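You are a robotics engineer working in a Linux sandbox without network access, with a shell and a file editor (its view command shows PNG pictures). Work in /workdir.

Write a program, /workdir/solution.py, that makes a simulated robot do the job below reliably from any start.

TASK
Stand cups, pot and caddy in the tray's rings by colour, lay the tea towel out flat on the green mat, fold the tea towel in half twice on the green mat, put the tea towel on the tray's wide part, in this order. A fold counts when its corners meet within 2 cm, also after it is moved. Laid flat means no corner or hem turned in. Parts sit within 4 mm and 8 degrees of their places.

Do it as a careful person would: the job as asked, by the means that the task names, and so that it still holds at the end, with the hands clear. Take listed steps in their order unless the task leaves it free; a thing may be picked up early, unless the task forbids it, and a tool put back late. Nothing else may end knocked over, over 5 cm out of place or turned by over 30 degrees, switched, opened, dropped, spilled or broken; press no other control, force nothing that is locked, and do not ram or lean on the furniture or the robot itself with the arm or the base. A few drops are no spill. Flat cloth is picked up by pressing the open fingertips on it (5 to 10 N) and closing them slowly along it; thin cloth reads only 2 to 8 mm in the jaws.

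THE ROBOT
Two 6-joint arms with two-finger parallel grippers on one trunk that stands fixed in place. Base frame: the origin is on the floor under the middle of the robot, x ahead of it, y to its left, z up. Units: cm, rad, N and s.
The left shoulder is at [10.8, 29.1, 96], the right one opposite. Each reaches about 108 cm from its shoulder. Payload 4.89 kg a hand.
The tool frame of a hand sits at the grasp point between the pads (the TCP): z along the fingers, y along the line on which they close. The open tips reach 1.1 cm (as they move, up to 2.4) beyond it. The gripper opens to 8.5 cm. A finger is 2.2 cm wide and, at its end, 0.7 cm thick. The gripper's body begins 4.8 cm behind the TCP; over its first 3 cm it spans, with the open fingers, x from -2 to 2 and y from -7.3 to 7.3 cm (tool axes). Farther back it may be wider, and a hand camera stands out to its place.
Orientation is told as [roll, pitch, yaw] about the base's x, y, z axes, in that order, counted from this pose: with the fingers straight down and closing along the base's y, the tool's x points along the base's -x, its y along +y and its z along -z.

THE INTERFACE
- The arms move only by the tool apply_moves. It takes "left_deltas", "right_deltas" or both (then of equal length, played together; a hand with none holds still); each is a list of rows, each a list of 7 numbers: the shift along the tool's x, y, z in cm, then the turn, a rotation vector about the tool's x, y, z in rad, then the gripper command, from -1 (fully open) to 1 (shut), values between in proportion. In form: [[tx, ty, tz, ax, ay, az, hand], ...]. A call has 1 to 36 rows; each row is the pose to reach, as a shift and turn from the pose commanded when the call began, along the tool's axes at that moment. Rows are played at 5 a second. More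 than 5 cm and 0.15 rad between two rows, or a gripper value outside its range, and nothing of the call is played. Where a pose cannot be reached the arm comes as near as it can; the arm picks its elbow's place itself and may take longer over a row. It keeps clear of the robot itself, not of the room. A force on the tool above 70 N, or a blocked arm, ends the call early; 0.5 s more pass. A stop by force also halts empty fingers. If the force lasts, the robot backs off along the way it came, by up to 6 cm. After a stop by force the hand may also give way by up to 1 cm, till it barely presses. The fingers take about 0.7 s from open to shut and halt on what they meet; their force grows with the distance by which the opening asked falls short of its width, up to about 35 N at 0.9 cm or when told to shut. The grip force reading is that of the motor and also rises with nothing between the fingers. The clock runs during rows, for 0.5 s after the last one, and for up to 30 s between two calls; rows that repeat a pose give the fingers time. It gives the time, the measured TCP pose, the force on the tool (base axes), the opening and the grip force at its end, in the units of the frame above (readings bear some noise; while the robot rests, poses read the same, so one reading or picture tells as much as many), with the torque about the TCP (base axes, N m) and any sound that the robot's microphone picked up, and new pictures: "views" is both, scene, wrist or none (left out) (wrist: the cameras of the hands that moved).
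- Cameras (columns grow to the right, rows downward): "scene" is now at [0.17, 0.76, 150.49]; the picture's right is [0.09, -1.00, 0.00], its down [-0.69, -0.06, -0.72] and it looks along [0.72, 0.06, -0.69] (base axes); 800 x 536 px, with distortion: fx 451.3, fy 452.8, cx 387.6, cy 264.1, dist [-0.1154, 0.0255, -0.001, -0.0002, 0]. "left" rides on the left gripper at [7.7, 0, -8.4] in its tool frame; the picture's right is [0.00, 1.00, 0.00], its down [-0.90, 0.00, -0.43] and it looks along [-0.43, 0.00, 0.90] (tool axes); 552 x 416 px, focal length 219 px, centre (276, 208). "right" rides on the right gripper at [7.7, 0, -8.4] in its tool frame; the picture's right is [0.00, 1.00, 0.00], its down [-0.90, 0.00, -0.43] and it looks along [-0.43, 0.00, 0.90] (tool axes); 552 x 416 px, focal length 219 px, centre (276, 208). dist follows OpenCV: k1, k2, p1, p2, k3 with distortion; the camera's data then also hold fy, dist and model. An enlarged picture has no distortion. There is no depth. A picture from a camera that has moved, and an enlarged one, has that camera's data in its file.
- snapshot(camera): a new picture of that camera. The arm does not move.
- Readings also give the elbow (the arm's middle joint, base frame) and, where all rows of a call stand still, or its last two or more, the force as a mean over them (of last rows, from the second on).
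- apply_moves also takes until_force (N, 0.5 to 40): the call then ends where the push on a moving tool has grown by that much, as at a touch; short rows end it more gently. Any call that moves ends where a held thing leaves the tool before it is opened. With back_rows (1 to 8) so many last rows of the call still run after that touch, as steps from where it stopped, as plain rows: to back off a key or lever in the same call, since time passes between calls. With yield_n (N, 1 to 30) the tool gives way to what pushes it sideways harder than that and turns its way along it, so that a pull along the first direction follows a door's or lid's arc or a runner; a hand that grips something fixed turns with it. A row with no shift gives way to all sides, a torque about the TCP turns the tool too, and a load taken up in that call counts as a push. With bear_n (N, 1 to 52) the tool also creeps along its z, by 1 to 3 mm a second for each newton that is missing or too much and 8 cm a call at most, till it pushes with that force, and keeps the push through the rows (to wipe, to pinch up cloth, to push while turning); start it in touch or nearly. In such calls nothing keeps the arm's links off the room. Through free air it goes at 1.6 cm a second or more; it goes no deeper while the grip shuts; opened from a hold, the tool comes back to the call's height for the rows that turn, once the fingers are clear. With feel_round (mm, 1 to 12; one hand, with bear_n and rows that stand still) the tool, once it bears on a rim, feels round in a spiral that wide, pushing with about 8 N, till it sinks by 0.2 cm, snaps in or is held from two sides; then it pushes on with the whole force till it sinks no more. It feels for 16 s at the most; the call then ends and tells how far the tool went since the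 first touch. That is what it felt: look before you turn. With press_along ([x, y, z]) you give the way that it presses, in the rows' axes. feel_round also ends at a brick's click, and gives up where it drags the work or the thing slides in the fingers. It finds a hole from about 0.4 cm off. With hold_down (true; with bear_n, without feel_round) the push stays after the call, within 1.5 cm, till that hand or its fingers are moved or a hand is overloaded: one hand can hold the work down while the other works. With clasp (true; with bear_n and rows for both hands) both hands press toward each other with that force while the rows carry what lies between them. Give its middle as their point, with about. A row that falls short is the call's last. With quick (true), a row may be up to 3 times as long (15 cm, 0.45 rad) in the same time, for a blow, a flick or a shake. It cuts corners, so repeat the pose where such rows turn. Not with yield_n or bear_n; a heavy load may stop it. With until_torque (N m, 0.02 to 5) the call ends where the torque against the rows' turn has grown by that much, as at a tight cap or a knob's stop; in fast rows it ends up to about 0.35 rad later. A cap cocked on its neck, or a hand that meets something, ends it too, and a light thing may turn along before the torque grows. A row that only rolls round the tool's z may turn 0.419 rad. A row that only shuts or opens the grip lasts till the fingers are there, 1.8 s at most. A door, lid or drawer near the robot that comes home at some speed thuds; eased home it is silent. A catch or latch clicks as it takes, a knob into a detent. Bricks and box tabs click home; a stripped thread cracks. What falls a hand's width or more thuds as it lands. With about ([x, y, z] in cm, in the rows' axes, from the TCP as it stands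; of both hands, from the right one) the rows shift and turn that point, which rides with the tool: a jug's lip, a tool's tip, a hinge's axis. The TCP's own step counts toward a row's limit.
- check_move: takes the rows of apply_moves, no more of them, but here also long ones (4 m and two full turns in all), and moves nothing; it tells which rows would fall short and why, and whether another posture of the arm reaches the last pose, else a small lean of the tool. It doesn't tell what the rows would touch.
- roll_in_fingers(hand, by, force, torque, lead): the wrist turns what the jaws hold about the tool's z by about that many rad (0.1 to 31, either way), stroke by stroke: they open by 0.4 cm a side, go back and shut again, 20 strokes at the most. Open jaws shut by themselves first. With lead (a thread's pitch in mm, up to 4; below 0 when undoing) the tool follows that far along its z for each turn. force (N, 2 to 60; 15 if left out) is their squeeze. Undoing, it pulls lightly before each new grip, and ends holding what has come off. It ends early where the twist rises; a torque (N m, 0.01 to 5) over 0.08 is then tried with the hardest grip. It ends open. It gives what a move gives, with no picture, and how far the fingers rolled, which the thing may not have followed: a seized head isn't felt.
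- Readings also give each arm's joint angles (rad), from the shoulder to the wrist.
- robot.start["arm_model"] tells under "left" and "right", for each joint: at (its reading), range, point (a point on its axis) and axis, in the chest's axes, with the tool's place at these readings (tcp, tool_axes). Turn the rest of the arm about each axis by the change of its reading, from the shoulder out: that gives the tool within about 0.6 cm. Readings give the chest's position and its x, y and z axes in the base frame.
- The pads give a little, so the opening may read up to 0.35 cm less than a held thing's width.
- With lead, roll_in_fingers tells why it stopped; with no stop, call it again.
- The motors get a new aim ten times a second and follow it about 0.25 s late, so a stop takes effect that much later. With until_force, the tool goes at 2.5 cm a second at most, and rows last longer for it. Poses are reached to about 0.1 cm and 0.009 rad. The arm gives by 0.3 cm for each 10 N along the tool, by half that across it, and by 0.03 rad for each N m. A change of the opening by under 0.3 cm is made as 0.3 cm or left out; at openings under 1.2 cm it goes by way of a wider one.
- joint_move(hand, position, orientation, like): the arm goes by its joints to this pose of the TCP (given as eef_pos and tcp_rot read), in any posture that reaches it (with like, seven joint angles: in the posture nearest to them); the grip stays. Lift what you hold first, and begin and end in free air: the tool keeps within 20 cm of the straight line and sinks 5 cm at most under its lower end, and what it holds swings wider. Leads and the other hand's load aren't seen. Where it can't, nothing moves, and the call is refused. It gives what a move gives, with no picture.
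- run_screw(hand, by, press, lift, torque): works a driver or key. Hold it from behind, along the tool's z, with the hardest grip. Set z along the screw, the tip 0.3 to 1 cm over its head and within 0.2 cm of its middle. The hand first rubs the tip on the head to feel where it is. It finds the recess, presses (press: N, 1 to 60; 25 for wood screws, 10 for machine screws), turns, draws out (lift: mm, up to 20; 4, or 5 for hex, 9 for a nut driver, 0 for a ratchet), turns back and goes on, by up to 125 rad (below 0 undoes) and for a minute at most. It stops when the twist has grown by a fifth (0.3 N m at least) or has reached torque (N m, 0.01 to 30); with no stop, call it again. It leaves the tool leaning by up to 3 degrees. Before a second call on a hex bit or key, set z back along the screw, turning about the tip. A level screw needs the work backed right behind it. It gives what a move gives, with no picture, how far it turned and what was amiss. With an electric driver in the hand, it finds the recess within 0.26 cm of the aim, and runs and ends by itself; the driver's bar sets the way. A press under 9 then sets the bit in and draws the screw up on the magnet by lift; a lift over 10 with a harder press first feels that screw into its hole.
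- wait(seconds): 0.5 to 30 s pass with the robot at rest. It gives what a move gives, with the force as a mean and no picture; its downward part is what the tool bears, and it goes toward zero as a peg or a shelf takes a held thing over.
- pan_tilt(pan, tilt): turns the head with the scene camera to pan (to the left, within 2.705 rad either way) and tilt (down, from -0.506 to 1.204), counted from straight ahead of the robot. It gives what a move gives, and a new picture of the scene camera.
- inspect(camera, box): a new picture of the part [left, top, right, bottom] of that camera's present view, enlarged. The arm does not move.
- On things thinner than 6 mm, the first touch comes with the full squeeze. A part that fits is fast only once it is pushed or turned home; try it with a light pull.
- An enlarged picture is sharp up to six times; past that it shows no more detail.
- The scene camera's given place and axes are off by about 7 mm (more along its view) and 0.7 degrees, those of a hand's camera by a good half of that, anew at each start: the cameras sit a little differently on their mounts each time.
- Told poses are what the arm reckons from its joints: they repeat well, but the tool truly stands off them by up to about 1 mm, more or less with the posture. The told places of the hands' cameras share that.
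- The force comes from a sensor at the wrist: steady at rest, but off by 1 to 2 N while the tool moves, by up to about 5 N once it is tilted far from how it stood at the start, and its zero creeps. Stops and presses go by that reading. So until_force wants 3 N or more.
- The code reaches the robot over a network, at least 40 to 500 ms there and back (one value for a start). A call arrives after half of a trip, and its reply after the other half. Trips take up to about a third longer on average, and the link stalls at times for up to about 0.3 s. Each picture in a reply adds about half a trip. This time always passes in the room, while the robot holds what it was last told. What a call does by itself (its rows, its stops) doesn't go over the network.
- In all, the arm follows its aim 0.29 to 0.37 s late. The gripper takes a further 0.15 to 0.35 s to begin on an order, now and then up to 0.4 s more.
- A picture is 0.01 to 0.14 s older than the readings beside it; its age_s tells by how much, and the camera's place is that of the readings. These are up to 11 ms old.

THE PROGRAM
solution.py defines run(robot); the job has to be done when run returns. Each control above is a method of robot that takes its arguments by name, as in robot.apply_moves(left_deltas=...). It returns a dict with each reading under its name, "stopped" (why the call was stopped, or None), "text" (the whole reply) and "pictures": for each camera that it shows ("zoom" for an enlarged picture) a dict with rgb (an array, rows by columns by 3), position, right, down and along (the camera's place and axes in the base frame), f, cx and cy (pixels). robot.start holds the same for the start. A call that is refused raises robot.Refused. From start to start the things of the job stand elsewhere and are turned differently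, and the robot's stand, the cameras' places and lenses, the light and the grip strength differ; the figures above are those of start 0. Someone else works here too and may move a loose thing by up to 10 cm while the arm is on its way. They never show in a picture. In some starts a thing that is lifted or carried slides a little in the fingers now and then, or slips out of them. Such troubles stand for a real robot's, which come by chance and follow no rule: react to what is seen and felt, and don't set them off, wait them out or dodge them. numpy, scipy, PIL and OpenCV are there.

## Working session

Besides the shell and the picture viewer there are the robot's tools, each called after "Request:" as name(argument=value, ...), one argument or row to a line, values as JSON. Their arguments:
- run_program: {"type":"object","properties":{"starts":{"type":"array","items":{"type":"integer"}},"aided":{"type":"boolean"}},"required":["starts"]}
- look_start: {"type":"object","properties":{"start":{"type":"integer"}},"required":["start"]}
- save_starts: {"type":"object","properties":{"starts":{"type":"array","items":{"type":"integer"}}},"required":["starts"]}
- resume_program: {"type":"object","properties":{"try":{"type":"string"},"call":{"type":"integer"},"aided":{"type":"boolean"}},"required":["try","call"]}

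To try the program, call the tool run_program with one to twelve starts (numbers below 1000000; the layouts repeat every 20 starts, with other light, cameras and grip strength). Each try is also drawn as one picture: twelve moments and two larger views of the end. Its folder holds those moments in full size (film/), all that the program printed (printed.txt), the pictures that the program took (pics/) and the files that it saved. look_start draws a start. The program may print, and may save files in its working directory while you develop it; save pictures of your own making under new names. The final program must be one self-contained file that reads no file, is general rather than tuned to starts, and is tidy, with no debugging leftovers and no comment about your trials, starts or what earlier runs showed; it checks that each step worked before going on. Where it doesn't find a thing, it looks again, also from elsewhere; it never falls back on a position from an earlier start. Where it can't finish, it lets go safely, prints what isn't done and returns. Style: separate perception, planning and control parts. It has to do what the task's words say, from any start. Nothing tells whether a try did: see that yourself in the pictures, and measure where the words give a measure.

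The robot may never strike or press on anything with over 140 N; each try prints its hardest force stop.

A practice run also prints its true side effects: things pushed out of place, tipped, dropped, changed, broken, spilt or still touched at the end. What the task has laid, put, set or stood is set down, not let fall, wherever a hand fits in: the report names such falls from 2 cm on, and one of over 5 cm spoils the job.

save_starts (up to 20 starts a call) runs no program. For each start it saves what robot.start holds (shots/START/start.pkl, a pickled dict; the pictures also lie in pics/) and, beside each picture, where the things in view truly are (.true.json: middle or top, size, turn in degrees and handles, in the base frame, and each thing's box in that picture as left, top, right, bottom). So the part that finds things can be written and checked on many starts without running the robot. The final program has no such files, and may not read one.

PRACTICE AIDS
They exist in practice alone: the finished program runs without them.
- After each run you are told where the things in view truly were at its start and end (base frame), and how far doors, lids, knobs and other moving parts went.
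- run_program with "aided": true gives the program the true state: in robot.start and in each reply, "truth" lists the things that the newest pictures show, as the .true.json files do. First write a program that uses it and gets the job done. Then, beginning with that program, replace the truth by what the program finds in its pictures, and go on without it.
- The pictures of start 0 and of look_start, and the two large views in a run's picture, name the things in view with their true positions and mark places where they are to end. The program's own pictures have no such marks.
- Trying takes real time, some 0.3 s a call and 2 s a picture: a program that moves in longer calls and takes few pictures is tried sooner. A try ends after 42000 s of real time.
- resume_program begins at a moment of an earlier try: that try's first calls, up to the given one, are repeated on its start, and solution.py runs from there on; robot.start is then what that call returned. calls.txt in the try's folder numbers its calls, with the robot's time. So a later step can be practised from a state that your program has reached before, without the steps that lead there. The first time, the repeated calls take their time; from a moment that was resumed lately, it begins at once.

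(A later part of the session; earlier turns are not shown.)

Request:
run_program(
  starts=[72,73,74,75,76,77,78,79,80,81,82,83],
  aided=true,
)

```text
start 72: the program ran to its end; ended at 856 s after 293 calls; force stops 0; side effects: none; picture: runs/041_start72/film.png
truly, at the start (base frame, cm): tea tray middle [92.1, 35.1, 73.0], turned -174.0 degrees; small tea cup middle [71.8, 16.8, 74.6], turned -85.0 degrees; small tea cup middle [93.1, 14.6, 74.6], turned 79.0 degrees; sugar pot middle [61.6, 15.9, 74.8], turned -38.0 degrees; tea caddy middle [79.7, 14.8, 74.8], turned -91.0 degrees; tea towel middle [64.2, 35.3, 74.0], its own corners [[63.6, 48.1, 72.2], [58.5, 40.0, 72.1], [68.4, 21.0, 72.1], [63.8, 31.2, 76.1]], 19% lying open; green mat top [84.0, -15.2, 72.0], turned -90.0 degrees; tray's wide part top [88.4, 34.7, 72.6], turned -174.0 degrees
truly, at the end (base frame, cm): tea tray middle [92.1, 35.1, 73.0], turned -174.0 degrees; small tea cup middle [101.7, 39.7, 75.2], turned -85.0 degrees; small tea cup middle [101.0, 46.4, 75.2], turned 78.0 degrees; sugar pot middle [102.5, 32.7, 75.4], turned -39.0 degrees; tea caddy middle [103.3, 26.0, 75.4], turned -91.0 degrees; tea towel middle [87.7, 34.1, 72.9], its own corners [[95.6, 24.4, 72.7], [94.9, 24.5, 73.3], [95.9, 24.6, 73.1], [95.7, 24.3, 73.0]], 26% lying open; green mat top [84.0, -15.2, 72.0], turned -90.0 degrees; tray's wide part top [88.4, 34.7, 72.6], turned -174.0 degrees; folded yellow t-shirt middle [68.8, -61.4, 75.1], turned 1.0 degrees; folded yellow t-shirt middle [68.5, -61.6, 73.0], turned -1.0 degrees; microfibre cloth middle [65.1, 82.9, 74.3], its own corners [[47.4, 98.7, 74.3], [49.5, 66.4, 74.3], [81.8, 67.8, 74.4], [79.7, 100.0, 74.3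]], 100% lying open
truly, parts that move: window handle turns from 0 (shut) to 90 (open) degrees: 0 at the start, 0 to 0 on the way, 0 at the end
Looking again: the towel is not between the fingers.
Done.

start 73: the program ran to its end; ended at 554 s after 223 calls; force stops 0; side effects: none; picture: runs/041_start73/film.png
truly, at the start (base frame, cm): tea tray middle [92.2, 35.3, 73.0], turned -3.0 degrees; small tea cup middle [68.4, 17.4, 74.6], turned -155.0 degrees; small tea cup middle [87.7, 14.7, 74.6], turned -93.0 degrees; sugar pot middle [58.3, 22.1, 74.8], turned -144.0 degrees; tea caddy middle [77.4, 15.3, 74.8], turned -88.0 degrees; tea towel middle [67.8, 36.7, 73.8], its own corners [[66.5, 49.4, 72.2], [62.0, 41.7, 72.1], [73.2, 22.4, 72.1], [63.9, 30.4, 74.0]], 19% lying open; green mat top [84.0, -15.2, 72.0], turned -90.0 degrees; tray's wide part top [95.9, 35.1, 72.6], turned -3.0 degrees
truly, at the end (base frame, cm): tea tray middle [92.2, 35.3, 73.0], turned -3.0 degrees; small tea cup middle [81.9, 32.4, 75.2], turned -153.0 degrees; small tea cup middle [81.6, 25.7, 75.2], turned -93.0 degrees; sugar pot middle [82.2, 39.3, 75.4], turned -144.0 degrees; tea caddy middle [82.6, 46.0, 75.4], turned -88.0 degrees; tea towel middle [96.2, 34.7, 73.0], its own corners [[102.7, 23.9, 73.2], [102.0, 23.8, 72.9], [102.6, 23.7, 72.7], [102.0, 24.0, 73.3]], 26% lying open; green mat top [84.0, -15.2, 72.0], turned -90.0 degrees; tray's wide part top [95.9, 35.1, 72.6], turned -3.0 degrees; folded yellow t-shirt middle [68.8, -61.4, 75.1], turned 1.0 degrees; folded yellow t-shirt middle [68.5, -61.6, 73.0], turned -1.0 degrees; microfibre cloth middle [65.1, 82.9, 74.3], its own corners [[47.4, 98.7, 74.3], [49.5, 66.4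, 74.3], [81.7, 67.8, 74.4], [79.7, 100.1, 74.3]], 100% lying open
Done.

start 74: the program ran to its end; ended at 883 s after 319 calls; force stops 0; side effects: none; picture: runs/041_start74/film.png
truly, at the start (base frame, cm): tea tray middle [97.4, 33.9, 73.0], turned -172.0 degrees; small tea cup middle [70.0, 8.6, 74.6], turned -100.0 degrees; small tea cup middle [100.8, 8.0, 74.6], turned -52.0 degrees; sugar pot middle [60.7, 8.7, 74.8], turned -104.0 degrees; tea caddy middle [83.4, 12.1, 74.8], turned -80.0 degrees; tea towel middle [64.4, 33.1, 74.2], its own corners [[65.9, 44.4, 72.1], [59.7, 38.7, 72.1], [69.9, 19.7, 72.2], [67.9, 27.8, 73.5]], 20% lying open; green mat top [84.0, -20.2, 72.0], turned -90.0 degrees; tray's wide part top [93.7, 33.4, 72.6], turned -172.0 degrees
truly, at the end (base frame, cm): tea tray middle [97.3, 33.9, 73.0], turned -172.0 degrees; small tea cup middle [107.0, 38.8, 75.2], turned -96.0 degrees; small tea cup middle [105.9, 45.6, 75.2], turned -52.0 degrees; sugar pot middle [107.8, 31.9, 75.4], turned -104.0 degrees; tea caddy middle [108.5, 25.2, 75.4], turned -53.0 degrees; tea towel middle [93.1, 33.0, 72.9], its own corners [[101.0, 23.1, 72.7], [100.5, 23.2, 73.2], [101.2, 23.4, 73.2], [100.8, 23.3, 72.9]], 26% lying open; green mat top [84.0, -20.2, 72.0], turned -90.0 degrees; tray's wide part top [93.6, 33.4, 72.6], turned -172.0 degrees; microfibre cloth middle [65.1, 77.9, 74.3], its own corners [[47.4, 93.7, 74.3], [49.5, 61.4, 74.3], [81.8, 62.8, 74.4], [79.7, 95.0, 74.3]], 100% lying open; folded yellow t-shirt middle [68.8, -66.4, 75.1], turned 1.0 degrees; folded yellow t-shirt middle [68.5, -66.6, 73.0], turned -1.0 degrees
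Looking again: the towel was not found.
Done.

start 75: the program ran to its end; ended at 248 s after 111 calls; force stops 0; side effects: none; picture: runs/041_start75/film.png
truly, at the start (base frame, cm): tea tray middle [91.6, 26.4, 73.0], turned 3.0 degrees; small tea cup middle [70.6, 5.5, 74.6], turned -68.0 degrees; small tea cup middle [89.1, 4.9, 74.6], turned -69.0 degrees; sugar pot middle [60.0, 4.1, 74.8], turned -88.0 degrees; tea caddy middle [81.2, 6.3, 74.8], turned -90.0 degrees; tea towel middle [66.7, 28.5, 74.0], its own corners [[68.6, 39.7, 72.1], [62.7, 33.1, 72.1], [71.3, 13.9, 72.1], [61.3, 25.7, 74.1]], 20% lying open; green mat top [84.0, -25.2, 72.0], turned -90.0 degrees; tray's wide part top [95.4, 26.6, 72.6], turned 3.0 degrees; teapot lid middle [92.9, 65.3, 86.9], turned 110.0 degrees; teapot middle [93.0, 65.0, 79.9], turned 110.0 degrees
truly, at the end (base frame, cm): tea tray middle [91.6, 26.4, 73.0], turned 3.0 degrees; small tea cup middle [70.5, 13.0, 74.6], turned -20.0 degrees; small tea cup middle [82.0, 15.7, 75.2], turned -68.0 degrees; sugar pot middle [60.0, 4.1, 74.8], turned -88.0 degrees; tea caddy middle [81.2, 6.3, 74.8], turned -90.0 degrees; tea towel middle [66.7, 28.5, 74.0], its own corners [[68.6, 39.7, 72.1], [62.7, 33.1, 72.1], [71.3, 14.0, 72.1], [61.3, 25.7, 74.1]], 20% lying open; green mat top [84.0, -25.2, 72.0], turned -90.0 degrees; tray's wide part top [95.4, 26.6, 72.6], turned 3.0 degrees; microfibre cloth middle [65.1, 72.9, 74.3], its own corners [[47.4, 88.7, 74.3], [49.5, 56.4, 74.3], [81.8, 57.8, 74.4], [79.7, 90.0, 74.3]], 100% lying open; folded yellow t-shirt middle [68.8, -71.4, 75.1], turned 1.0 degrees; folded yellow t-shirt middle [68.5, -71.6, 73.0], turned -1.0 degrees
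Looking again: stopped in row 6 (left hand): the held thing left the tool; the commanded pose is now the measured one.
Looking again: no cup was found within reach.
Looking again: no cup was found within reach.
Looking again: no cup was found within reach.
Looking again: no cup was found within reach.
Looking again: no cup was found within reach.
Looking again: no cup was found within reach.
Looking again: no cup was found within reach.
Looking again: no cup was found within reach.
Looking again: no cup was found within reach.
Stopped: not all of the cups, pot and caddy could be stood in their rings. Not done: stand cups, pot and caddy in their rings; spread the towel, fold it twice and put it on the tray; make sure that cups, pot and caddy still stand in their rings.

start 76: the program ran to its end; ended at 670 s after 274 calls; force stops 0; side effects: none; picture: runs/041_start76/film.png
truly, at the start (base frame, cm): tea tray middle [92.2, 36.1, 73.0], turned 80.0 degrees; small tea cup middle [66.0, 15.0, 74.6], turned -86.0 degrees; small tea cup middle [85.1, 14.3, 74.6], turned -77.0 degrees; sugar pot middle [55.5, 21.1, 74.8], turned -95.0 degrees; tea caddy middle [73.1, 14.1, 74.8], turned -92.0 degrees; tea towel middle [59.2, 38.7, 73.8], its own corners [[56.5, 51.0, 72.2], [52.1, 44.8, 72.1], [67.0, 25.7, 72.7], [67.3, 27.8, 72.2]], 25% lying open; green mat top [79.0, -15.2, 72.0], turned -90.0 degrees; tray's wide part top [92.9, 39.8, 72.6], turned 80.0 degrees; teapot lid middle [87.9, 75.3, 86.9], turned 110.0 degrees; teapot middle [88.0, 75.0, 79.9], turned 110.0 degrees; microfibre cloth middle [60.1, 82.9, 74.3], its own corners [[42.4, 98.7, 74.3], [44.5, 66.4, 74.3], [76.7, 67.8, 74.4], [74.7, 100.1, 74.3]], 100% lying open
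truly, at the end (base frame, cm): tea tray middle [92.3, 36.2, 73.0], turned 80.0 degrees; small tea cup middle [93.8, 25.5, 75.2], turned -86.0 degrees; small tea cup middle [100.4, 24.4, 75.2], turned -77.0 degrees; sugar pot middle [87.1, 27.0, 75.4], turned -97.0 degrees; tea caddy middle [80.6, 28.1, 75.4], turned -93.0 degrees; tea towel middle [92.9, 40.4, 73.0], its own corners [[81.2, 36.1, 73.1], [82.7, 37.0, 73.0], [81.3, 36.5, 74.5], [81.1, 36.4, 72.9]], 26% lying open; green mat top [79.0, -15.2, 72.0], turned -90.0 degrees; tray's wide part top [93.0, 39.9, 72.6], turned 80.0 degrees; folded yellow t-shirt middle [63.8, -61.4, 75.1], turned 1.0 degrees; folded yellow t-shirt middle [63.5, -61.6, 73.0], turned -1.0 degrees; microfibre cloth middle [60.1, 82.9, 74.3], its own corners [[42.4, 98.7, 74.3], [44.5, 66.4, 74.3], [76.7, 67.8, 74.4], [74.7, 100.1, 74.3]], 100% lying open
truly, parts that move: window handle turns from 0 (shut) to 90 (open) degrees: 0 at the start, 0 to 0 on the way, 0 at the end
Looking again: the cup is no longer where it was.
Done.

start 77: the program ran to its end; ended at 569 s after 213 calls; force stops 0; side effects: none; picture: runs/041_start77/film.png
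truly, at the start (base frame, cm): tea tray middle [95.8, 24.4, 73.0], turned -92.0 degrees; small tea cup middle [70.5, 5.3, 74.6], turned -90.0 degrees; small tea cup middle [90.5, 3.4, 74.6], turned -65.0 degrees; sugar pot middle [62.7, 5.6, 74.8], turned -92.0 degrees; tea caddy middle [81.2, 3.5, 74.8], turned 44.0 degrees; tea towel middle [63.9, 26.6, 74.1], its own corners [[61.7, 40.2, 72.1], [57.3, 31.6, 72.1], [70.2, 13.3, 72.2], [72.6, 16.9, 72.1]], 24% lying open; green mat top [84.0, -25.2, 72.0], turned -90.0 degrees; tray's wide part top [95.7, 20.7, 72.6], turned -92.0 degrees
truly, at the end (base frame, cm): tea tray middle [95.8, 24.4, 73.0], turned -92.0 degrees; small tea cup middle [92.6, 34.6, 75.2], turned -90.0 degrees; small tea cup middle [85.9, 34.8, 75.2], turned -66.0 degrees; sugar pot middle [99.4, 34.4, 75.4], turned -91.0 degrees; tea caddy middle [106.2, 34.2, 75.4], turned 35.0 degrees; tea towel middle [95.8, 20.4, 73.0], its own corners [[84.9, 13.4, 73.4], [85.1, 14.6, 72.9], [84.9, 13.7, 72.8], [85.1, 15.0, 73.4]], 26% lying open; green mat top [84.0, -25.2, 72.0], turned -90.0 degrees; tray's wide part top [95.7, 20.7, 72.6], turned -92.0 degrees; microfibre cloth middle [65.1, 72.9, 74.3], its own corners [[47.4, 88.7, 74.3], [49.5, 56.4, 74.3], [81.8, 57.8, 74.4], [79.7, 90.0, 74.3]], 100% lying open; folded yellow t-shirt middle [68.8, -71.4, 75.1], turned 1.0 degrees; folded yellow t-shirt middle [68.5, -71.6, 73.0], turned -1.0 degrees
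Done.

start 78: the program crashed; ended at 2119 s after 748 calls; force stops 0; side effects: tea towel is still touched; picture: runs/041_start78/film.png
truly, at the start (base frame, cm): tea tray middle [95.4, 30.6, 73.0], turned 1.0 degrees; small tea cup middle [72.0, 12.6, 74.6], turned -98.0 degrees; small tea cup middle [87.4, 10.6, 74.6], turned 123.0 degrees; sugar pot middle [61.2, 9.8, 74.8], turned 152.0 degrees; tea caddy middle [79.2, 11.2, 74.8], turned -92.0 degrees; tea towel middle [65.8, 32.4, 74.0], its own corners [[61.7, 44.5, 72.1], [60.0, 34.9, 72.1], [75.4, 20.4, 72.1], [62.5, 26.0, 72.1]], 19% lying open; green mat top [84.0, -20.2, 72.0], turned -90.0 degrees; tray's wide part top [99.2, 30.7, 72.6], turned 1.0 degrees
truly, at the end (base frame, cm): tea tray middle [95.4, 30.6, 73.0], turned 1.0 degrees; small tea cup middle [85.3, 20.3, 75.2], turned -102.0 degrees; small tea cup middle [85.3, 27.2, 75.2], turned 123.0 degrees; sugar pot middle [85.2, 33.9, 75.4], turned 152.0 degrees; tea caddy middle [85.2, 40.6, 75.4], turned -92.0 degrees; tea towel middle [76.9, -21.0, 94.7], its own corners [[77.5, -39.0, 94.4], [79.2, -32.9, 98.1], [76.9, -0.8, 90.0], [74.6, -1.3, 84.4]], 21% lying open; green mat top [84.0, -20.2, 72.0], turned -90.0 degrees; tray's wide part top [99.2, 30.7, 72.6], turned 1.0 degrees; folded yellow t-shirt middle [68.8, -66.4, 75.1], turned 1.0 degrees; folded yellow t-shirt middle [68.5, -66.6, 73.0], turned -1.0 degrees; yellow t-shirt middle [92.2, -67.8, 75.8], its own corners (two of the hem, then the upper outer ends) [[90.0, -70.8, 72.5], [91.0, -65.0, 72.5], [89.0, -58.4, 72.5], [96.6, -72.8, 72.5]], the middle of its top edge [92.7, -64.3, 78.4], 17% lying open; shirt basket middle [91.7, -66.7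, 74.7], turned -90.0 degrees
truly, parts that move: window handle turns from 0 (shut) to 90 (open) degrees: 0 at the start, 0 to 0 on the way, 0 at the end
Beginning anew with the towel: the tray's wide part is out of reach.
Beginning anew with the towel: the tray's wide part is out of reach.
Looking again: the towel is not between the fingers.
Looking again: the towel is not between the fingers.
Beginning anew with the towel: the half-folded towel's hems could not be gripped.
Looking again: the towel is not between the fingers.
Beginning anew with the towel: the tray's wide part is out of reach.
DEV-EXC RuntimeError: dev time cap

start 79: the program ran to its end; ended at 319 s after 145 calls; force stops 0; side effects: none; picture: runs/041_start79/film.png
truly, at the start (base frame, cm): tea tray middle [87.9, 36.3, 73.0], turned 4.0 degrees; small tea cup middle [64.8, 13.1, 74.6], turned -96.0 degrees; small tea cup middle [86.3, 15.5, 74.6], turned 170.0 degrees; sugar pot middle [58.2, 20.8, 74.8], turned -97.0 degrees; tea caddy middle [78.4, 15.7, 74.8], turned -80.0 degrees; tea towel middle [62.6, 39.0, 74.1], its own corners [[57.5, 51.0, 72.1], [55.3, 44.6, 72.1], [70.4, 27.6, 74.8], [69.5, 28.8, 73.2]], 22% lying open; green mat top [79.0, -15.2, 72.0], turned -90.0 degrees; tray's wide part top [91.7, 36.5, 72.6], turned 4.0 degrees
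truly, at the end (base frame, cm): tea tray middle [88.6, 35.1, 73.0], turned 6.0 degrees; small tea cup middle [79.6, 23.9, 75.5], turned -76.0 degrees; small tea cup middle [78.9, 30.7, 75.4], turned -172.0 degrees; sugar pot middle [78.1, 37.6, 75.4], turned -97.0 degrees; tea caddy middle [77.6, 44.2, 75.4], turned -80.0 degrees; tea towel middle [62.6, 39.0, 74.1], its own corners [[57.5, 51.0, 72.1], [55.3, 44.6, 72.1], [70.4, 27.6, 74.8], [69.5, 28.8, 73.2]], 22% lying open; green mat top [79.0, -15.2, 72.0], turned -90.0 degrees; tray's wide part top [92.3, 35.4, 72.6], turned 6.0 degrees; folded yellow t-shirt middle [63.8, -61.4, 75.1], turned 1.0 degrees; folded yellow t-shirt middle [63.5, -61.6, 73.0], turned -1.0 degrees; microfibre cloth middle [60.1, 82.9, 74.3], its own corners [[42.4, 98.7, 74.3], [44.5, 66.4, 74.3], [76.8, 67.8, 74.4], [74.7, 100.0, 74.3]], 100% lying open
Looking again: no cup was found within reach.
Looking again: no cup was found within reach.
Looking again: no cup was found within reach.
Looking again: no cup was found within reach.
Looking again: no cup was found within reach.
Looking again: no cup was found within reach.
Looking again: no cup was found within reach.
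Looking again: no cup was found within reach.
Looking again: no cup was found within reach.
Stopped: not all of the cups, pot and caddy could be stood in their rings. Not done: stand cups, pot and caddy in their rings; spread the towel, fold it twice and put it on the tray; make sure that cups, pot and caddy still stand in their rings.

start 80: the program ran to its end; ended at 642 s after 224 calls; force stops 0; side effects: none; picture: runs/041_start80/film.png
truly, at the start (base frame, cm): tea tray middle [95.0, 37.6, 73.0], turned -90.0 degrees; small tea cup middle [75.8, 15.7, 74.6], turned 102.0 degrees; small tea cup middle [94.4, 15.8, 74.6], turned -115.0 degrees; sugar pot middle [66.0, 18.6, 74.8], turned -113.0 degrees; tea caddy middle [85.2, 15.7, 74.8], turned 167.0 degrees; tea towel middle [72.8, 36.7, 73.8], its own corners [[71.5, 49.4, 72.2], [67.0, 41.7, 72.1], [78.2, 22.4, 72.1], [68.9, 30.4, 74.0]], 19% lying open; green mat top [89.0, -15.2, 72.0], turned -90.0 degrees; tray's wide part top [95.0, 33.8, 72.6], turned -90.0 degrees
truly, at the end (base frame, cm): tea tray middle [95.0, 37.6, 73.0], turned -90.0 degrees; small tea cup middle [91.6, 47.7, 75.2], turned 103.0 degrees; small tea cup middle [84.9, 47.8, 75.2], turned -114.0 degrees; sugar pot middle [98.5, 47.7, 75.4], turned -114.0 degrees; tea caddy middle [105.3, 47.7, 75.4], turned 167.0 degrees; tea towel middle [95.2, 33.4, 73.0], its own corners [[84.7, 26.7, 73.7], [84.4, 26.9, 72.9], [84.2, 26.8, 72.7], [85.8, 28.1, 73.2]], 26% lying open; green mat top [89.0, -15.2, 72.0], turned -90.0 degrees; tray's wide part top [95.0, 33.8, 72.6], turned -90.0 degrees; folded yellow t-shirt middle [73.8, -61.4, 75.1], turned 1.0 degrees; folded yellow t-shirt middle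 [73.5, -61.6, 73.0], turned -1.0 degrees; microfibre cloth middle [70.1, 82.9, 74.3], its own corners [[52.4, 98.7, 74.3], [54.5, 66.4, 74.3], [86.8, 67.8, 74.4], [84.7, 100.0, 74.3]], 100% lying open
Done.

start 81: the program ran to its end; ended at 609 s after 240 calls; force stops 0; side effects: none; picture: runs/041_start81/film.png
truly, at the start (base frame, cm): tea tray middle [89.1, 35.4, 73.0], turned -1.0 degrees; small tea cup middle [64.2, 16.4, 74.6], turned -98.0 degrees; small tea cup middle [93.2, 15.1, 74.6], turned 136.0 degrees; sugar pot middle [53.0, 20.7, 74.8], turned 40.0 degrees; tea caddy middle [80.2, 15.9, 74.8], turned 12.0 degrees; tea towel middle [62.6, 38.7, 73.8], its own corners [[67.2, 50.2, 72.1], [59.4, 44.7, 72.1], [65.4, 24.5, 72.1], [63.4, 33.5, 75.0]], 22% lying open; green mat top [79.0, -15.2, 72.0], turned -90.0 degrees; tray's wide part top [92.9, 35.3, 72.6], turned -1.0 degrees; microfibre cloth middle [60.1, 82.9, 74.3], its own corners [[42.4, 98.7, 74.3], [44.5, 66.4, 74.3], [76.8, 67.8, 74.4], [74.7, 100.0, 74.3]], 100% lying open; teapot middle [88.0, 75.0, 79.9], turned 110.0 degrees
truly, at the end (base frame, cm): tea tray middle [89.1, 35.4, 73.0], turned -1.0 degrees; small tea cup middle [78.8, 25.3, 75.2], turned -98.0 degrees; small tea cup middle [78.9, 32.1, 75.2], turned 140.0 degrees; sugar pot middle [79.0, 38.8, 75.4], turned 40.0 degrees; tea caddy middle [79.2, 45.7, 75.4], turned 13.0 degrees; tea towel middle [93.0, 35.5, 73.0], its own corners [[99.7, 24.7, 73.3], [99.4, 24.8, 72.8], [99.9, 24.9, 72.7], [98.3, 24.5, 73.6]], 26% lying open; green mat top [79.0, -15.2, 72.0], turned -90.0 degrees; tray's wide part top [92.9, 35.3, 72.6], turned -1.0 degrees; folded yellow t-shirt middle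 [63.8, -61.4, 75.1], turned 1.0 degrees; folded yellow t-shirt middle [63.5, -61.6, 73.0], turned -1.0 degrees; microfibre cloth middle [60.1, 82.9, 74.3], its own corners [[42.4, 98.7, 74.3], [44.5, 66.4, 74.3], [76.8, 67.8, 74.4], [74.7, 100.0, 74.3]], 100% lying open
truly, parts that move: window handle turns from 0 (shut) to 90 (open) degrees: 0 at the start, 0 to 0 on the way, 0 at the end
Looking again: the cup is no longer where it was.
Looking again: the towel is not between the fingers.
Done.

start 82: the program ran to its end; ended at 638 s after 228 calls; force stops 0; side effects: none; picture: runs/041_start82/film.png
truly, at the start (base frame, cm): tea tray middle [94.6, 36.7, 73.0], turned -1.0 degrees; small tea cup middle [65.4, 13.2, 74.6], turned 105.0 degrees; small tea cup middle [90.3, 16.1, 74.6], turned -85.0 degrees; sugar pot middle [59.0, 22.5, 74.8], turned 96.0 degrees; tea caddy middle [74.7, 17.9, 74.8], turned -87.0 degrees; tea towel middle [71.5, 35.4, 74.0], its own corners [[70.4, 47.9, 72.1], [65.5, 40.0, 72.1], [78.4, 23.5, 72.1], [79.6, 26.5, 72.1]], 21% lying open; green mat top [84.0, -15.2, 72.0], turned -90.0 degrees; tray's wide part top [98.3, 36.6, 72.6], turned -1.0 degrees
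truly, at the end (base frame, cm): tea tray middle [94.6, 36.7, 73.0], turned -1.0 degrees; small tea cup middle [84.1, 26.6, 75.2], turned 105.0 degrees; small tea cup middle [84.4, 33.5, 75.2], turned -85.0 degrees; sugar pot middle [84.5, 40.3, 75.4], turned 97.0 degrees; tea caddy middle [84.7, 47.0, 75.4], turned -88.0 degrees; tea towel middle [98.7, 36.3, 73.0], its own corners [[105.7, 25.6, 73.5], [105.1, 25.6, 72.9], [105.1, 25.7, 72.7], [104.8, 25.5, 73.6]], 27% lying open; green mat top [84.0, -15.2, 72.0], turned -90.0 degrees; tray's wide part top [98.3, 36.6, 72.6], turned -1.0 degrees; folded yellow t-shirt middle [68.8, -61.4, 75.1], turned 1.0 degrees; folded yellow t-shirt middle [68.5, -61.6, 73.0], turned -1.0 degrees; microfibre cloth middle [65.1, 82.9, 74.3], its own corners [[47.4, 98.7, 74.3], [49.5, 66.4, 74.3], [81.8, 67.8, 74.4], [79.7, 100.0, 74.3]], 100% lying open
truly, parts that move: window handle turns from 0 (shut) to 90 (open) degrees: 0 at the start, 0 to 0 on the way, 0 at the end
Done.

start 83: the program ran to its end; ended at 519 s after 212 calls; force stops 0; side effects: none; picture: runs/041_start83/film.png
truly, at the start (base frame, cm): tea tray middle [90.5, 37.1, 73.0], turned 92.0 degrees; small tea cup middle [60.5, 14.2, 74.6], turned -172.0 degrees; small tea cup middle [93.8, 12.9, 74.6], turned 128.0 degrees; sugar pot middle [55.6, 24.3, 74.8], turned 93.0 degrees; tea caddy middle [71.9, 14.7, 74.8], turned -165.0 degrees; tea towel middle [59.7, 38.3, 74.0], its own corners [[57.7, 50.1, 72.1], [54.4, 41.3, 72.1], [66.4, 24.8, 72.3], [54.9, 34.2, 73.0]], 19% lying open; green mat top [79.0, -15.2, 72.0], turned -90.0 degrees; tray's wide part top [90.3, 40.8, 72.6], turned 92.0 degrees; teapot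 lid middle [87.9, 75.3, 86.9], turned 110.0 degrees; teapot middle [88.0, 75.0, 79.9], turned 110.0 degrees; microfibre cloth middle [60.1, 82.9, 74.3], its own corners [[42.4, 98.7, 74.3], [44.5, 66.4, 74.3], [76.8, 67.8, 74.4], [74.7, 100.0, 74.3]], 100% lying open
truly, at the end (base frame, cm): tea tray middle [90.5, 37.1, 73.0], turned 92.0 degrees; small tea cup middle [100.9, 27.4, 75.2], turned -172.0 degrees; small tea cup middle [94.3, 27.1, 75.2], turned 129.0 degrees; sugar pot middle [87.3, 26.9, 75.4], turned 93.0 degrees; tea caddy middle [80.7, 26.8, 75.4], turned -167.0 degrees; tea towel middle [90.0, 41.4, 73.0], its own corners [[79.3, 34.4, 73.5], [79.4, 34.8, 72.9], [79.3, 34.5, 72.7], [79.3, 35.3, 73.5]], 26% lying open; green mat top [79.0, -15.2, 72.0], turned -90.0 degrees; tray's wide part top [90.3, 40.8, 72.6], turned 92.0 degrees; folded yellow t-shirt middle [63.8, -61.4, 75.1], turned 1.0 degrees; folded yellow t-shirt middle [63.5, -61.6, 73.0], turned -1.0 degrees; microfibre cloth middle [60.1, 82.9, 74.3], its own corners [[42.4, 98.7, 74.3], [44.5, 66.4, 74.3], [76.8, 67.8, 74.4], [74.7, 100.0, 74.3]], 100% lying open
Done.
```

```bash
cd /workdir && cat tmp/sum.py && python3 tmp/sum.py 041 | cut -c1-200
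```

```text
import sys,re,glob,ast,numpy as np
def sp(c):
    c=np.array(c); return max(np.linalg.norm(a-b) for a in c for b in c), max(np.linalg.norm(a[:2]-b[:2]) for a in c for b in c)
for d in sorted(glob.glob(f'/workdir/runs/{sys.argv[1]}*')):
    print('==',d.split('/')[-1]); real=0
    for l in open(d+'/log.txt'):
        m=re.match(r'\s*(\d+) real +(\d+)',l)
        if m: real=int(m[2]); n=int(m[1])
        m=re.search(r'(FLAT|HALF|PACKET|TRAY|SNAP jaws) (\(\[\[.*?\]\], [\d.]+, [\d.]+\))',l)
        if m:
            c,lo,tz=ast.literal_eval(m[2]); e=''
            if m[1] in('PACKET','TRAY'): e='3D %.1f 2D %.1f'%sp(c)
            print(f'  {n:3d} {real:4d} {m[1]:9s}',c,lo,tz,e)
        if '> take_hem' in l or l.startswith('PRINT Beg') or l.startswith('END'): print('      ',l.strip()[:110])
        if '> look_at_wide_part top' in l: print('      ',l.strip()[20:130])
== 041_start72
  217 1575 FLAT      [[92.0, 6.6, 72.1], [63.1, 6.5, 72.1], [63.0, -36.6, 72.1], [92.4, -36.7, 72.3]] 1.0 73.0 
  237 1754 HALF      [[90.2, -30.2, 72.1], [61.1, -30.5, 72.4], [61.0, -30.8, 72.6], [90.5, -30.4, 72.4]] 0.51 73.1 
       > take_hem (True, [0.24, 0.28])
  257 2038 PACKET    [[74.0, -11.3, 72.1], [73.4, -11.1, 72.7], [74.2, -11.3, 72.6], [73.9, -11.8, 72.4]] 0.25 73.4 3D 0.9 2D 0.9
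       > take_hem (True, [0.32])
  285 2516 TRAY      [[95.6, 24.4, 72.7], [94.9, 24.5, 73.3], [95.9, 24.6, 73.1], [95.7, 24.3, 73.0]] 0.26 74.0 3D 1.0 2D 1.0
       top23 area 318 [87.77 34.43] d[14.83 13.81] b[21.68 21.93] skew 0.0 dir 95 mf 0.1 lack [0.1 0.4 0.1 0.2] SPREA
       END real 2537
== 041_start73
  145  841 FLAT      [[63.7, -35.4, 72.1], [92.5, -35.0, 72.1], [92.3, 8.5, 72.1], [62.8, 7.5, 72.2]] 0.99 73.2 
  165 1043 HALF      [[60.9, -30.9, 72.2], [89.6, -31.0, 72.2], [90.4, -30.9, 72.2], [60.7, -30.7, 72.1]] 0.5 73.4 
       > take_hem (True, [0.23, 0.23])
  185 1346 PACKET    [[74.4, -12.1, 72.6], [73.5, -12.1, 72.3], [74.3, -11.9, 72.3], [73.7, -12.0, 72.7]] 0.26 73.7 3D 0.9 2D 0.9
       > take_hem (True, [0.33])
  215 1862 TRAY      [[102.7, 23.9, 73.2], [102.0, 23.8, 72.9], [102.6, 23.7, 72.7], [102.0, 24.0, 73.3]] 0.26 74.1 3D 0.9 2D 0.7
       top13 area 335 [96.28 34.98] d[15.21 14.85] b[21.7  22.21] skew 0.1 dir 85 mf 0.1 lack [0.5 0.2 0.1 0.3] SPREA
       END real 1883
== 041_start74
  242 1658 FLAT      [[91.0, 1.3, 72.1], [61.6, 1.5, 72.1], [61.7, -41.9, 72.1], [91.1, -41.2, 72.1]] 1.0 72.6 
  262 1798 HALF      [[90.2, -29.5, 72.1], [60.7, -29.9, 72.4], [60.5, -30.0, 72.6], [89.9, -29.7, 72.2]] 0.51 72.9 
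       > take_hem (True, [0.22, 0.3])
  282 2054 PACKET    [[74.2, -16.6, 72.1], [74.0, -16.6, 72.6], [74.4, -16.4, 72.6], [74.0, -16.8, 72.2]] 0.26 73.5 3D 0.7 2D 0.6
       > take_hem (True, [0.33])
  311 2510 TRAY      [[101.0, 23.1, 72.7], [100.5, 23.2, 73.2], [101.2, 23.4, 73.2], [100.8, 23.3, 72.9]] 0.26 74.0 3D 0.7 2D 0.7
       top23 area 321 [92.95 33.31] d[14.49 14.39] b[21.86 22.02] skew 0.2 dir 96 mf 0.5 lack [0.1 0.3 0.2 0.2] SPREA
       END real 2530
== 041_start75
       END real 322
== 041_start76
  193 1350 FLAT      [[85.3, -36.8, 72.1], [56.8, -36.0, 73.5], [56.4, 7.1, 72.4], [86.0, 6.4, 72.1]] 1.0 73.5 
  213 1520 HALF      [[85.1, -19.1, 72.5], [56.4, -19.1, 73.7], [55.1, -18.3, 72.1], [84.8, -18.7, 72.3]] 0.51 73.7 
       > take_hem (True, [0.24, 0.27])
  233 1775 PACKET    [[70.9, -11.9, 72.2], [70.0, -10.8, 72.4], [71.2, -11.2, 73.8], [70.6, -11.6, 72.1]] 0.26 74.1 3D 1.9 2D 1.4
       > take_hem (True, [0.33])
  266 2335 TRAY      [[81.2, 36.1, 73.1], [82.7, 37.0, 73.0], [81.3, 36.5, 74.5], [81.1, 36.4, 72.9]] 0.26 74.5 3D 2.1 2D 1.7
       top16 area 315 [93.14 40.57] d[21.72 22.08] b[13.85 14.47] skew 0.7 dir 76 mf 0.3 lack [ 0.2  0.2 -0.   0.3] S
       END real 2355
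== 041_start77
  134  834 FLAT      [[62.4, -47.6, 72.1], [91.7, -46.8, 72.1], [91.4, -3.3, 72.1], [62.0, -4.2, 72.2]] 1.0 72.6 
  154 1036 HALF      [[60.4, -31.0, 72.1], [89.8, -30.7, 72.3], [90.7, -30.6, 72.4], [61.0, -30.5, 72.1]] 0.51 72.7 
       > take_hem (True, [0.24, 0.27])
  174 1329 PACKET    [[74.2, -22.1, 72.7], [72.9, -22.0, 72.3], [73.8, -21.9, 72.3], [72.8, -21.7, 72.7]] 0.26 74.1 3D 1.5 2D 1.5
       > take_hem (True, [0.32])
  205 1919 TRAY      [[84.9, 13.4, 73.4], [85.1, 14.6, 72.9], [84.9, 13.7, 72.8], [85.1, 15.0, 73.4]] 0.26 74.8 3D 1.6 2D 1.6
       top11 area 332 [96.41 20.53] d[21.84 21.68] b[14.55 15.48] skew 0.9 dir 86 mf 0.2 lack [0.4 0.1 0.3 0.2] SPREA
       END real 1940
== 041_start78
  139  793 FLAT      [[61.7, -41.1, 72.6], [90.9, -41.1, 72.1], [91.0, 2.4, 72.1], [61.6, 2.2, 72.2]] 0.99 72.8 
  159  999 HALF      [[60.5, -30.4, 72.6], [89.8, -30.2, 72.2], [90.2, -30.0, 72.1], [60.6, -30.1, 72.1]] 0.5 73.0 
       > take_hem (True, [0.24, 0.24])
  180 1302 PACKET    [[74.4, -16.8, 72.3], [74.0, -16.7, 72.2], [74.3, -16.5, 72.1], [73.5, -16.8, 72.8]] 0.26 73.6 3D 1.1 2D 0.9
       > take_hem (True, [0.32])
       PRINT Beginning anew with the towel: the tray's wide part is out of reach.
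  258 2050 FLAT      [[61.5, 2.5, 72.1], [90.4, 1.6, 72.6], [90.3, -41.5, 72.7], [61.1, -41.2, 72.7]] 0.99 72.8 
  278 2212 HALF      [[60.5, -29.5, 72.6], [89.8, -28.6, 72.1], [90.1, -30.1, 72.8], [60.7, -30.2, 72.8]] 0.51 73.7 
       > take_hem (True, [0.24, 0.27])
  298 2450 PACKET    [[73.3, -16.4, 72.6], [73.4, -16.1, 72.1], [73.4, -17.1, 72.2], [73.9, -16.7, 72.4]] 0.26 73.6 3D 1.0 2D 1.0
       > take_hem (True, [0.36])
       PRINT Beginning anew with the towel: the tray's wide part is out of reach.
  482 4483 FLAT      [[61.9, 1.5, 72.5], [90.8, 1.0, 72.7], [91.3, -41.8, 72.1], [62.3, -41.8, 72.7]] 0.99 73.0 
  502 4656 HALF      [[60.0, -31.1, 72.1], [89.3, -29.8, 72.1], [87.8, -33.1, 72.1], [59.4, -32.0, 73.3]] 0.52 73.6 
       PRINT Beginning anew with the towel: the half-folded towel's hems could not be gripped.
  669 6279 FLAT      [[89.9, 3.3, 72.1], [61.1, 2.9, 72.1], [61.0, -40.3, 72.4], [90.4, -39.6, 73.4]] 0.99 73.4 
  689 6428 HALF      [[90.2, -29.6, 72.4], [61.1, -29.9, 72.1], [60.6, -30.2, 72.3], [90.0, -29.4, 73.9]] 0.51 73.9 
       > take_hem (True, [0.24, 0.27])
  710 6666 PACKET    [[79.5, -16.2, 72.4], [79.2, -15.8, 73.4], [80.4, -15.4, 73.0], [79.8, -16.1, 73.2]] 0.26 74.5 3D 1.3 2D 1.3
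       > take_hem (True, [0.32])
       PRINT Beginning anew with the towel: the tray's wide part is out of reach.
== 041_start79
       END real 428
== 041_start80
  145  945 FLAT      [[67.1, -37.1, 72.1], [96.3, -36.7, 72.1], [96.0, 6.7, 72.1], [66.5, 6.0, 72.1]] 1.0 72.9 
  165 1160 HALF      [[66.1, -35.3, 72.1], [95.3, -35.0, 72.3], [95.4, -35.2, 72.1], [67.1, -33.7, 72.7]] 0.5 73.2 
       > take_hem (True, [0.25, 0.28])
  186 1481 PACKET    [[78.8, -11.1, 73.3], [78.7, -11.6, 72.3], [78.8, -11.8, 72.1], [77.5, -9.9, 72.6]] 0.25 74.2 3D 2.4 2D 2.3
       > take_hem (True, [0.31])
  216 2085 TRAY      [[84.7, 26.7, 73.7], [84.4, 26.9, 72.9], [84.2, 26.8, 72.7], [85.8, 28.1, 73.2]] 0.26 74.3 3D 2.1 2D 2.1
       top13 area 325 [95.65 33.6 ] d[21.62 21.79] b[14.43 15.03] skew 0.2 dir 87 mf 0.2 lack [0.4 0.2 0.3 0.1] SPREA
       END real 2108
== 041_start81
  163 1092 FLAT      [[57.1, -37.1, 72.1], [86.4, -36.6, 72.1], [85.8, 6.7, 72.1], [56.6, 6.3, 72.1]] 0.99 72.7 
  183 1290 HALF      [[55.6, -19.5, 72.2], [85.0, -19.4, 72.1], [85.6, -18.9, 72.1], [56.0, -19.1, 72.1]] 0.51 73.5 
       > take_hem (True, [0.23, 0.29])
  203 1533 PACKET    [[71.1, -11.8, 72.7], [70.8, -11.7, 72.1], [71.4, -11.2, 72.1], [69.9, -11.8, 72.8]] 0.26 74.1 3D 1.8 2D 1.6
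       > take_hem (True, [0.32])
  232 2035 TRAY      [[99.7, 24.7, 73.3], [99.4, 24.8, 72.8], [99.9, 24.9, 72.7], [98.3, 24.5, 73.6]] 0.26 74.5 3D 1.9 2D 1.6
       top13 area 333 [92.91 35.94] d[15.04 14.79] b[21.96 21.94] skew 0.4 dir 88 mf 0.1 lack [0.3 0.4 0.1 0.3] SPREA
       END real 2053
== 041_start82
  151 1031 FLAT      [[61.9, -38.3, 72.1], [91.4, -37.7, 72.1], [90.5, 5.5, 72.1], [61.2, 4.9, 72.1]] 0.99 72.9 
  171 1256 HALF      [[60.3, -30.0, 72.2], [89.8, -30.2, 72.2], [90.3, -29.7, 72.1], [60.7, -30.2, 72.1]] 0.5 73.1 
       > take_hem (True, [0.22, 0.22])
  191 1547 PACKET    [[74.8, -11.7, 73.0], [74.1, -11.7, 72.1], [74.3, -11.2, 72.1], [73.9, -11.9, 73.0]] 0.26 74.2 3D 1.2 2D 0.9
       > take_hem (True, [0.37])
  220 2080 TRAY      [[105.7, 25.6, 73.5], [105.1, 25.6, 72.9], [105.1, 25.7, 72.7], [104.8, 25.5, 73.6]] 0.27 74.4 3D 1.0 2D 0.9
       top13 area 336 [98.69 36.41] d[15.29 14.83] b[21.76 22.2 ] skew 0.0 dir 87 mf 0.2 lack [0.4 0.  0.  0.4] SPREA
       END real 2102
== 041_start83
  133  799 FLAT      [[58.1, -35.8, 72.1], [87.3, -35.1, 72.1], [87.1, 8.4, 72.6], [57.4, 7.9, 72.1]] 1.0 72.7 
  153 1018 HALF      [[55.6, -19.9, 72.2], [84.8, -19.4, 72.2], [85.4, -19.2, 72.1], [55.7, -19.4, 72.1]] 0.52 73.0 
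       > take_hem (True, [0.2, 0.26])
  173 1299 PACKET    [[71.5, -12.1, 72.9], [71.2, -11.9, 72.2], [71.6, -11.8, 72.1], [70.9, -11.9, 72.9]] 0.27 74.2 3D 1.1 2D 0.7
       > take_hem (True, [0.33])
  204 1873 TRAY      [[79.3, 34.4, 73.5], [79.4, 34.8, 72.9], [79.3, 34.5, 72.7], [79.3, 35.3, 73.5]] 0.26 74.5 3D 1.1 2D 0.9
       top11 area 326 [90.35 41.55] d[21.74 21.81] b[14.41 15.16] skew 0.4 dir 88 mf 0.1 lack [0.4 0.  0.3 0.2] SPREA
       END real 1891
```

```bash
cd /workdir && sed -n '/STAGE seat_tea_set/,$p' runs/041_start75/log.txt | cut -c1-330 | head -70
```

```text
STAGE seat_tea_set after call 22
 23 pic scene towel [[68.6, 39.7, 72.1], [62.7, 33.1, 72.1], [71.3, 13.9, 72.1], [61.3, 25.7, 74.1]] 0.2 78.3
 24 real   51 t  45.4 n13 l [78.97, 24.52, 100.02] [-0.   -0.15 -0.5 ] F[-0.3, 0.5, 0.8] w8.52 g0.1 
 25 pic left towel [[68.6, 39.7, 72.1], [62.7, 33.1, 72.1], [71.3, 13.9, 72.1], [61.3, 25.7, 74.1]] 0.2 78.3
 26 real   54 t  48.8 n11 l [78.98, 3.08, 99.92] [ 0.   -0.15  0.5 ] F[0.7, 0.8, 0.7] w8.52 g0.0 
 27 pic left towel [[68.6, 39.7, 72.1], [62.7, 33.1, 72.1], [71.3, 13.9, 72.1], [61.3, 25.7, 74.1]] 0.2 78.3
   > refine_tray (array([91.73, 26.52]), np.float64(0.92), 'err [0.13 0.12] -0.3')
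   > survey_tea_set [('cup', array([70.79,  5.55, 72.05]), 0.83, 'err [0.19 0.05 0.05] tilt 0'), ('cup', array([89.23,  5.04, 72.05]), 0.78, 'err [0.13 0.14 0.05] tilt 0'), ('pot', array([60.16,  4.11, 72.05]), 0.71, 'err [0.16 0.01 0.05] tilt 0'), ('caddy', array([81.28,  6.39, 72.05]), 0.91, 'err [0.08 0.09 0.05] tilt 0')]
   > plan_carry (np.float64(0.8888888888888892), Grasp(yaw=np.float64(2.6645352591003757e-15), lean=np.float64(-2.220446049250313e-16), lift=0.0), Grasp(yaw=np.float64(2.6645352591003757e-15), lean=np.float64(-2.220446049250313e-16), lift=0.0))
   > plan_carry (np.float64(0.9008888888888891), Grasp(yaw=np.float64(2.6645352591003757e-15), lean=np.float64(0.09999999999999976), lift=0.0), Grasp(yaw=np.float64(2.6645352591003757e-15), lean=np.float64(0.09999999999999976), lift=0.0))
 28 real   85 t  60.5 n7 l [70.82, 5.6, 83.04] [ 0.   -0.01 -0.  ] F[0.3, -0.2, 0.1] w7.24 g0.2 
 29 pic left towel [[68.6, 39.7, 72.1], [62.7, 33.1, 72.1], [71.3, 13.9, 72.1], [61.3, 25.7, 74.1]] 0.2 78.3
   > refine_thing cup [70.8   5.55 72.05] from [70.79  5.55 72.05] 0.79 err [0.2  0.05 0.05] tilt 0
 30 real   91 t  65.3 n18 l [70.76, 5.59, 75.96] [ 0.  0. -0.] F[0.3, 0.0, 0.6] w7.24 g0.2 
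 31 real   92 t  66.8 n1 l [70.76, 5.57, 76.0] [ 0.  0. -0.] F[-0.4, -0.1, 3.3] w5.52 g21.8 
 32 real   97 t  68.9 n6 l [70.84, 5.57, 83.01] [-0.01  0.    0.01] F[-0.1, 0.1, 0.1] w4.8 g0.0 stopped in row 6 (left hand): the held thing left the tool; the comman
PRINT Looking again: stopped in row 6 (left hand): the held thing left the tool; the commanded pose is now the measured one.
 33 real  100 t  70.2 n1 l [70.85, 5.57, 83.01] [-0.01  0.    0.01] F[0.0, 0.1, -0.2] w6.24 g0.1 
 34 real  101 t  72.3 n6 l [70.84, 5.57, 94.1] [-0.01  0.    0.01] F[0.0, -0.5, -0.6] w6.24 g0.0 
 35 real  105 t  76.1 n15 l [47.98, 62.01, 104.04] [-0. -0.  0.] F[0.3, 0.3, -0.1] w8.52 g0.0 
 36 pic scene towel [[68.6, 39.7, 72.1], [62.7, 33.1, 72.1], [71.3, 14.0, 72.1], [61.3, 25.7, 74.1]] 0.2 78.3
 37 real  109 t  79.9 n13 l [78.32, 22.64, 99.63] [ 0.   -0.14 -0.15] F[0.4, -0.2, 0.3] w8.52 g0.1 
 38 pic left towel [[68.6, 39.7, 72.1], [62.7, 33.1, 72.1], [71.3, 14.0, 72.1], [61.3, 25.7, 74.1]] 0.2 78.3
 39 real  113 t  83.3 n11 l [80.23, 1.55, 99.94] [ 0.   -0.15  0.85] F[0.5, 0.8, 0.8] w8.52 g0.0 
 40 pic left towel [[68.6, 39.7, 72.1], [62.7, 33.1, 72.1], [71.3, 14.0, 72.1], [61.3, 25.7, 74.1]] 0.2 78.3
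   > refine_tray (array([91.7 , 26.53]), np.float64(0.92), 'err [0.1  0.13] -0.3')
   > survey_tea_set [('cup', array([89.2 ,  5.03, 72.05]), 0.79, 'err [0.1  0.13 0.05] tilt 0'), ('pot', array([60.1 ,  4.16, 72.05]), 0.53, 'err [0.1  0.06 0.05] tilt 0'), ('caddy', array([81.28,  6.39, 72.05]), 0.9, 'err [0.08 0.09 0.05] tilt 0')]
   > plan_carry (np.float64(0.9008888888888891), Grasp(yaw=np.float64(2.6645352591003757e-15), lean=np.float64(0.09999999999999976), lift=0.0), Grasp(yaw=np.float64(2.6645352591003757e-15), lean=np.float64(0.09999999999999976), lift=0.0))
 41 real  123 t  90.3 n9 l [89.22, 4.98, 83.32] [ 0.  -0.1 -0. ] F[0.4, -0.1, 0.4] w7.24 g0.1 
 42 pic left towel [[68.6, 39.7, 72.1], [62.7, 33.1, 72.1], [71.3, 14.0, 72.1], [61.3, 25.7, 74.1]] 0.2 78.3
   > refine_thing cup [89.17  4.97 72.05] from [89.2   5.03 72.05] 0.86 err [0.07 0.07 0.05] tilt 0
 43 real  128 t  95.1 n18 l [89.04, 4.92, 75.98] [ 0.  -0.1 -0. ] F[0.0, 0.0, 0.9] w7.24 g0.0 
 44 real  130 t  96.6 n1 l [89.04, 4.92, 76.0] [ 0.  -0.1 -0. ] F[0.3, -0.1, 1.2] w5.52 g21.4 
 45 real  133 t  98.7 n6 l [89.11, 5.01, 83.19] [ 0.   -0.09  0.01] F[0.6, -0.1, -0.8] w5.52 g21.8 
 46 real  136 t 100.9 n7 l [81.94, 15.91, 83.15] [-0.  -0.1 -0. ] F[0.4, -0.3, -0.2] w5.52 g21.5 
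 47 pic left towel [[68.6, 39.7, 72.1], [62.7, 33.1, 72.1], [71.3, 14.0, 72.1], [61.3, 25.7, 74.1]] 0.2 78.3
   > refine_thing cup [82.03 15.96 79.28] from [82.03 15.9  79.2 ] 0.6 err [0.03 0.06 0.18] tilt 0
   > refine_tray (array([91.74, 26.45]), np.float64(0.95), 'err [0.14 0.05] -0.4')
 48 real  140 t 103.4 n6 l [81.98, 15.7, 78.41] [-0.  -0.1 -0. ] F[0.2, 0.5, -0.2] w5.52 g21.7 
 49 pic left towel [[68.6, 39.7, 72.1], [62.7, 33.1, 72.1], [71.3, 14.0, 72.1], [61.3, 25.7, 74.1]] 0.2 78.3
   > refine_thing cup [82.07 15.76 74.53] from [82.07 15.69 74.46] 0.66 err [0.07 0.06 0.13] tilt 0
   > refine_tray (array([91.71, 26.43]), np.float64(0.94), 'err [0.11 0.03] -0.4')
 50 real  144 t 107.3 n16 l [81.97, 15.7, 76.62] [-0.  -0.1 -0. ] F[0.7, -0.1, 1.4] w5.52 g21.1 stopped in row 14 (left hand): the force on the tool changed by as muc
 51 real  146 t 109.2 n1 l [81.97, 15.7, 76.62] [-0.   -0.1   0.01] F[0.2, 0.1, 0.9] w6.2 g0.0 
 52 real  148 t 111.2 n6 l [81.92, 15.7, 83.22] [-0.   -0.1   0.01] F[0.7, 0.1, -0.1] w6.2 g0.1 
PRINT Looking again: no cup was found within reach.
 53 real  149 t 112.5 n1 l [81.92, 15.7, 83.22] [-0.   -0.1   0.01] F[0.4, 0.1, -0.1] w6.8 g0.1 
 54 real  150 t 114.6 n6 l [81.94, 15.61, 94.02] [-0.   -0.1   0.01] F[0.0, -0.3, -0.3] w6.8 g0.0 
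 55 real  153 t 118.5 n15 l [48.11, 62.08, 104.23] [ 0.   -0.   -0.01] F[0.4, -0.2, 0.2] w8.52 g0.1 
 56 pic scene towel [[68.6, 39.7, 72.1], [62.7, 33.1, 72.1], [71.3, 14.0, 72.1], [61.3, 25.7, 74.1]] 0.2 78.3
 57 real  158 t 122.2 n13 l [80.49, 26.28, 99.73] [-0.   -0.15 -0.85] F[0.3, 0.5, 0.5] w8.52 g0.0 
 58 pic left towel [[68.6, 39.7, 72.1], [62.7, 33.1, 72.1], [71.3, 14.0, 72.1], [61.3, 25.7, 74.1]] 0.2 78.3
 59 real  161 t 125.6 n11 l [78.41, 5.11, 100.01] [ 0.   -0.15  0.15] F[0.8, 0.4, 0.5] w8.52 g0.1 
 60 pic left towel [[68.6, 39.7, 72.1], [62.7, 33.1, 72.1], [71.3, 14.0, 72.1], [61.3, 25.7, 74.1]] 0.2 78.3
   > refine_tray (array([91.72, 26.52]), np.float64(0.91), 'err [0.12 0.12] -0.3')
   > survey_tea_set [('cup', array([82.13, 15.83, 72.65]), 0.82, 'err [0.13 0.13 0.05] tilt 0'), ('pot', array([60.16,  4.12, 72.05]), 0.6, 'err [0.16 0.02 0.05] tilt 0'), ('caddy', array([81.29,  6.39, 72.05]), 0.9, 'err [0.09 0.09 0.05] tilt 0')]
PRINT Looking again: no cup was found within reach.
 61 real  170 t 130.6 n1 l [78.42, 5.11, 99.99] [ 0.   -0.15  0.15] F[0.5, 0.3, 0.3] w8.52 g0.1 
 62 real  174 t 134.7 n16 l [47.92, 61.89, 103.97] [ 0. -0.  0.] F[0.5, -0.3, 0.3] w8.52 g0.1 
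 63 pic scene towel [[68.6, 39.7, 72.1], [62.7, 33.1, 72.1], [71.3, 14.0, 72.1], [61.3, 25.7, 74.1]] 0.2 78.3
 64 real  179 t 138.4 n13 l [79.12, 24.61, 99.96] [-0.   -0.15 -0.5 ] F[0.5, 0.5, 1.5] w8.52 g0.0 
 65 pic left towel [[68.6, 39.7, 72.1], [62.7, 33.1, 72.1], [71.3, 14.0, 72.1], [61.3, 25.7, 74.1]] 0.2 78.3
 66 real  183 t 141.8 n11 l [79.09, 3.22, 99.98] [-0.   -0.15  0.5 ] F[0.5, -0.1, 0.6] w8.52 g0.1 
 67 pic left towel [[68.6, 39.7, 72.1], [62.7, 33.1, 72.1], [71.3, 14.0, 72.1], [61.3, 25.7, 74.1]] 0.2 78.3
   > refine_tray (array([91.72, 26.53]), np.float64(0.91), 'err [0.12 0.13] -0.3')
   > survey_tea_set [('cup', array([82.13, 15.83, 72.65]), 0.83, 'err [0.13 0.13 0.05] tilt 0'), ('pot', array([60.13,  4.1 , 72.05]), 0.64, 'err [0.13 0.   0.05] tilt 0'), ('caddy', array([81.3 ,  6.41, 72.05]), 0.91, 'err [0.1  0.11 0.05] tilt 0')]
PRINT Looking again: no cup was found within reach.
 68 real  192 t 146.6 n1 l [79.1, 3.24, 99.98] [-0.   -0.15  0.5 ] F[0.2, 0.2, 0.9] w8.52 g0.0 
 69 real  195 t 150.6 n16 l [47.92, 61.92, 104.05] [ 0.   -0.01  0.  ] F[0.0, 0.0, 0.2] w8.52 g0.1 
 70 pic scene towel [[68.6, 39.7, 72.1], [62.7, 33.1, 72.1], [71.3, 14.0, 72.1], [61.3, 25.7, 74.1]] 0.2 78.3
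```

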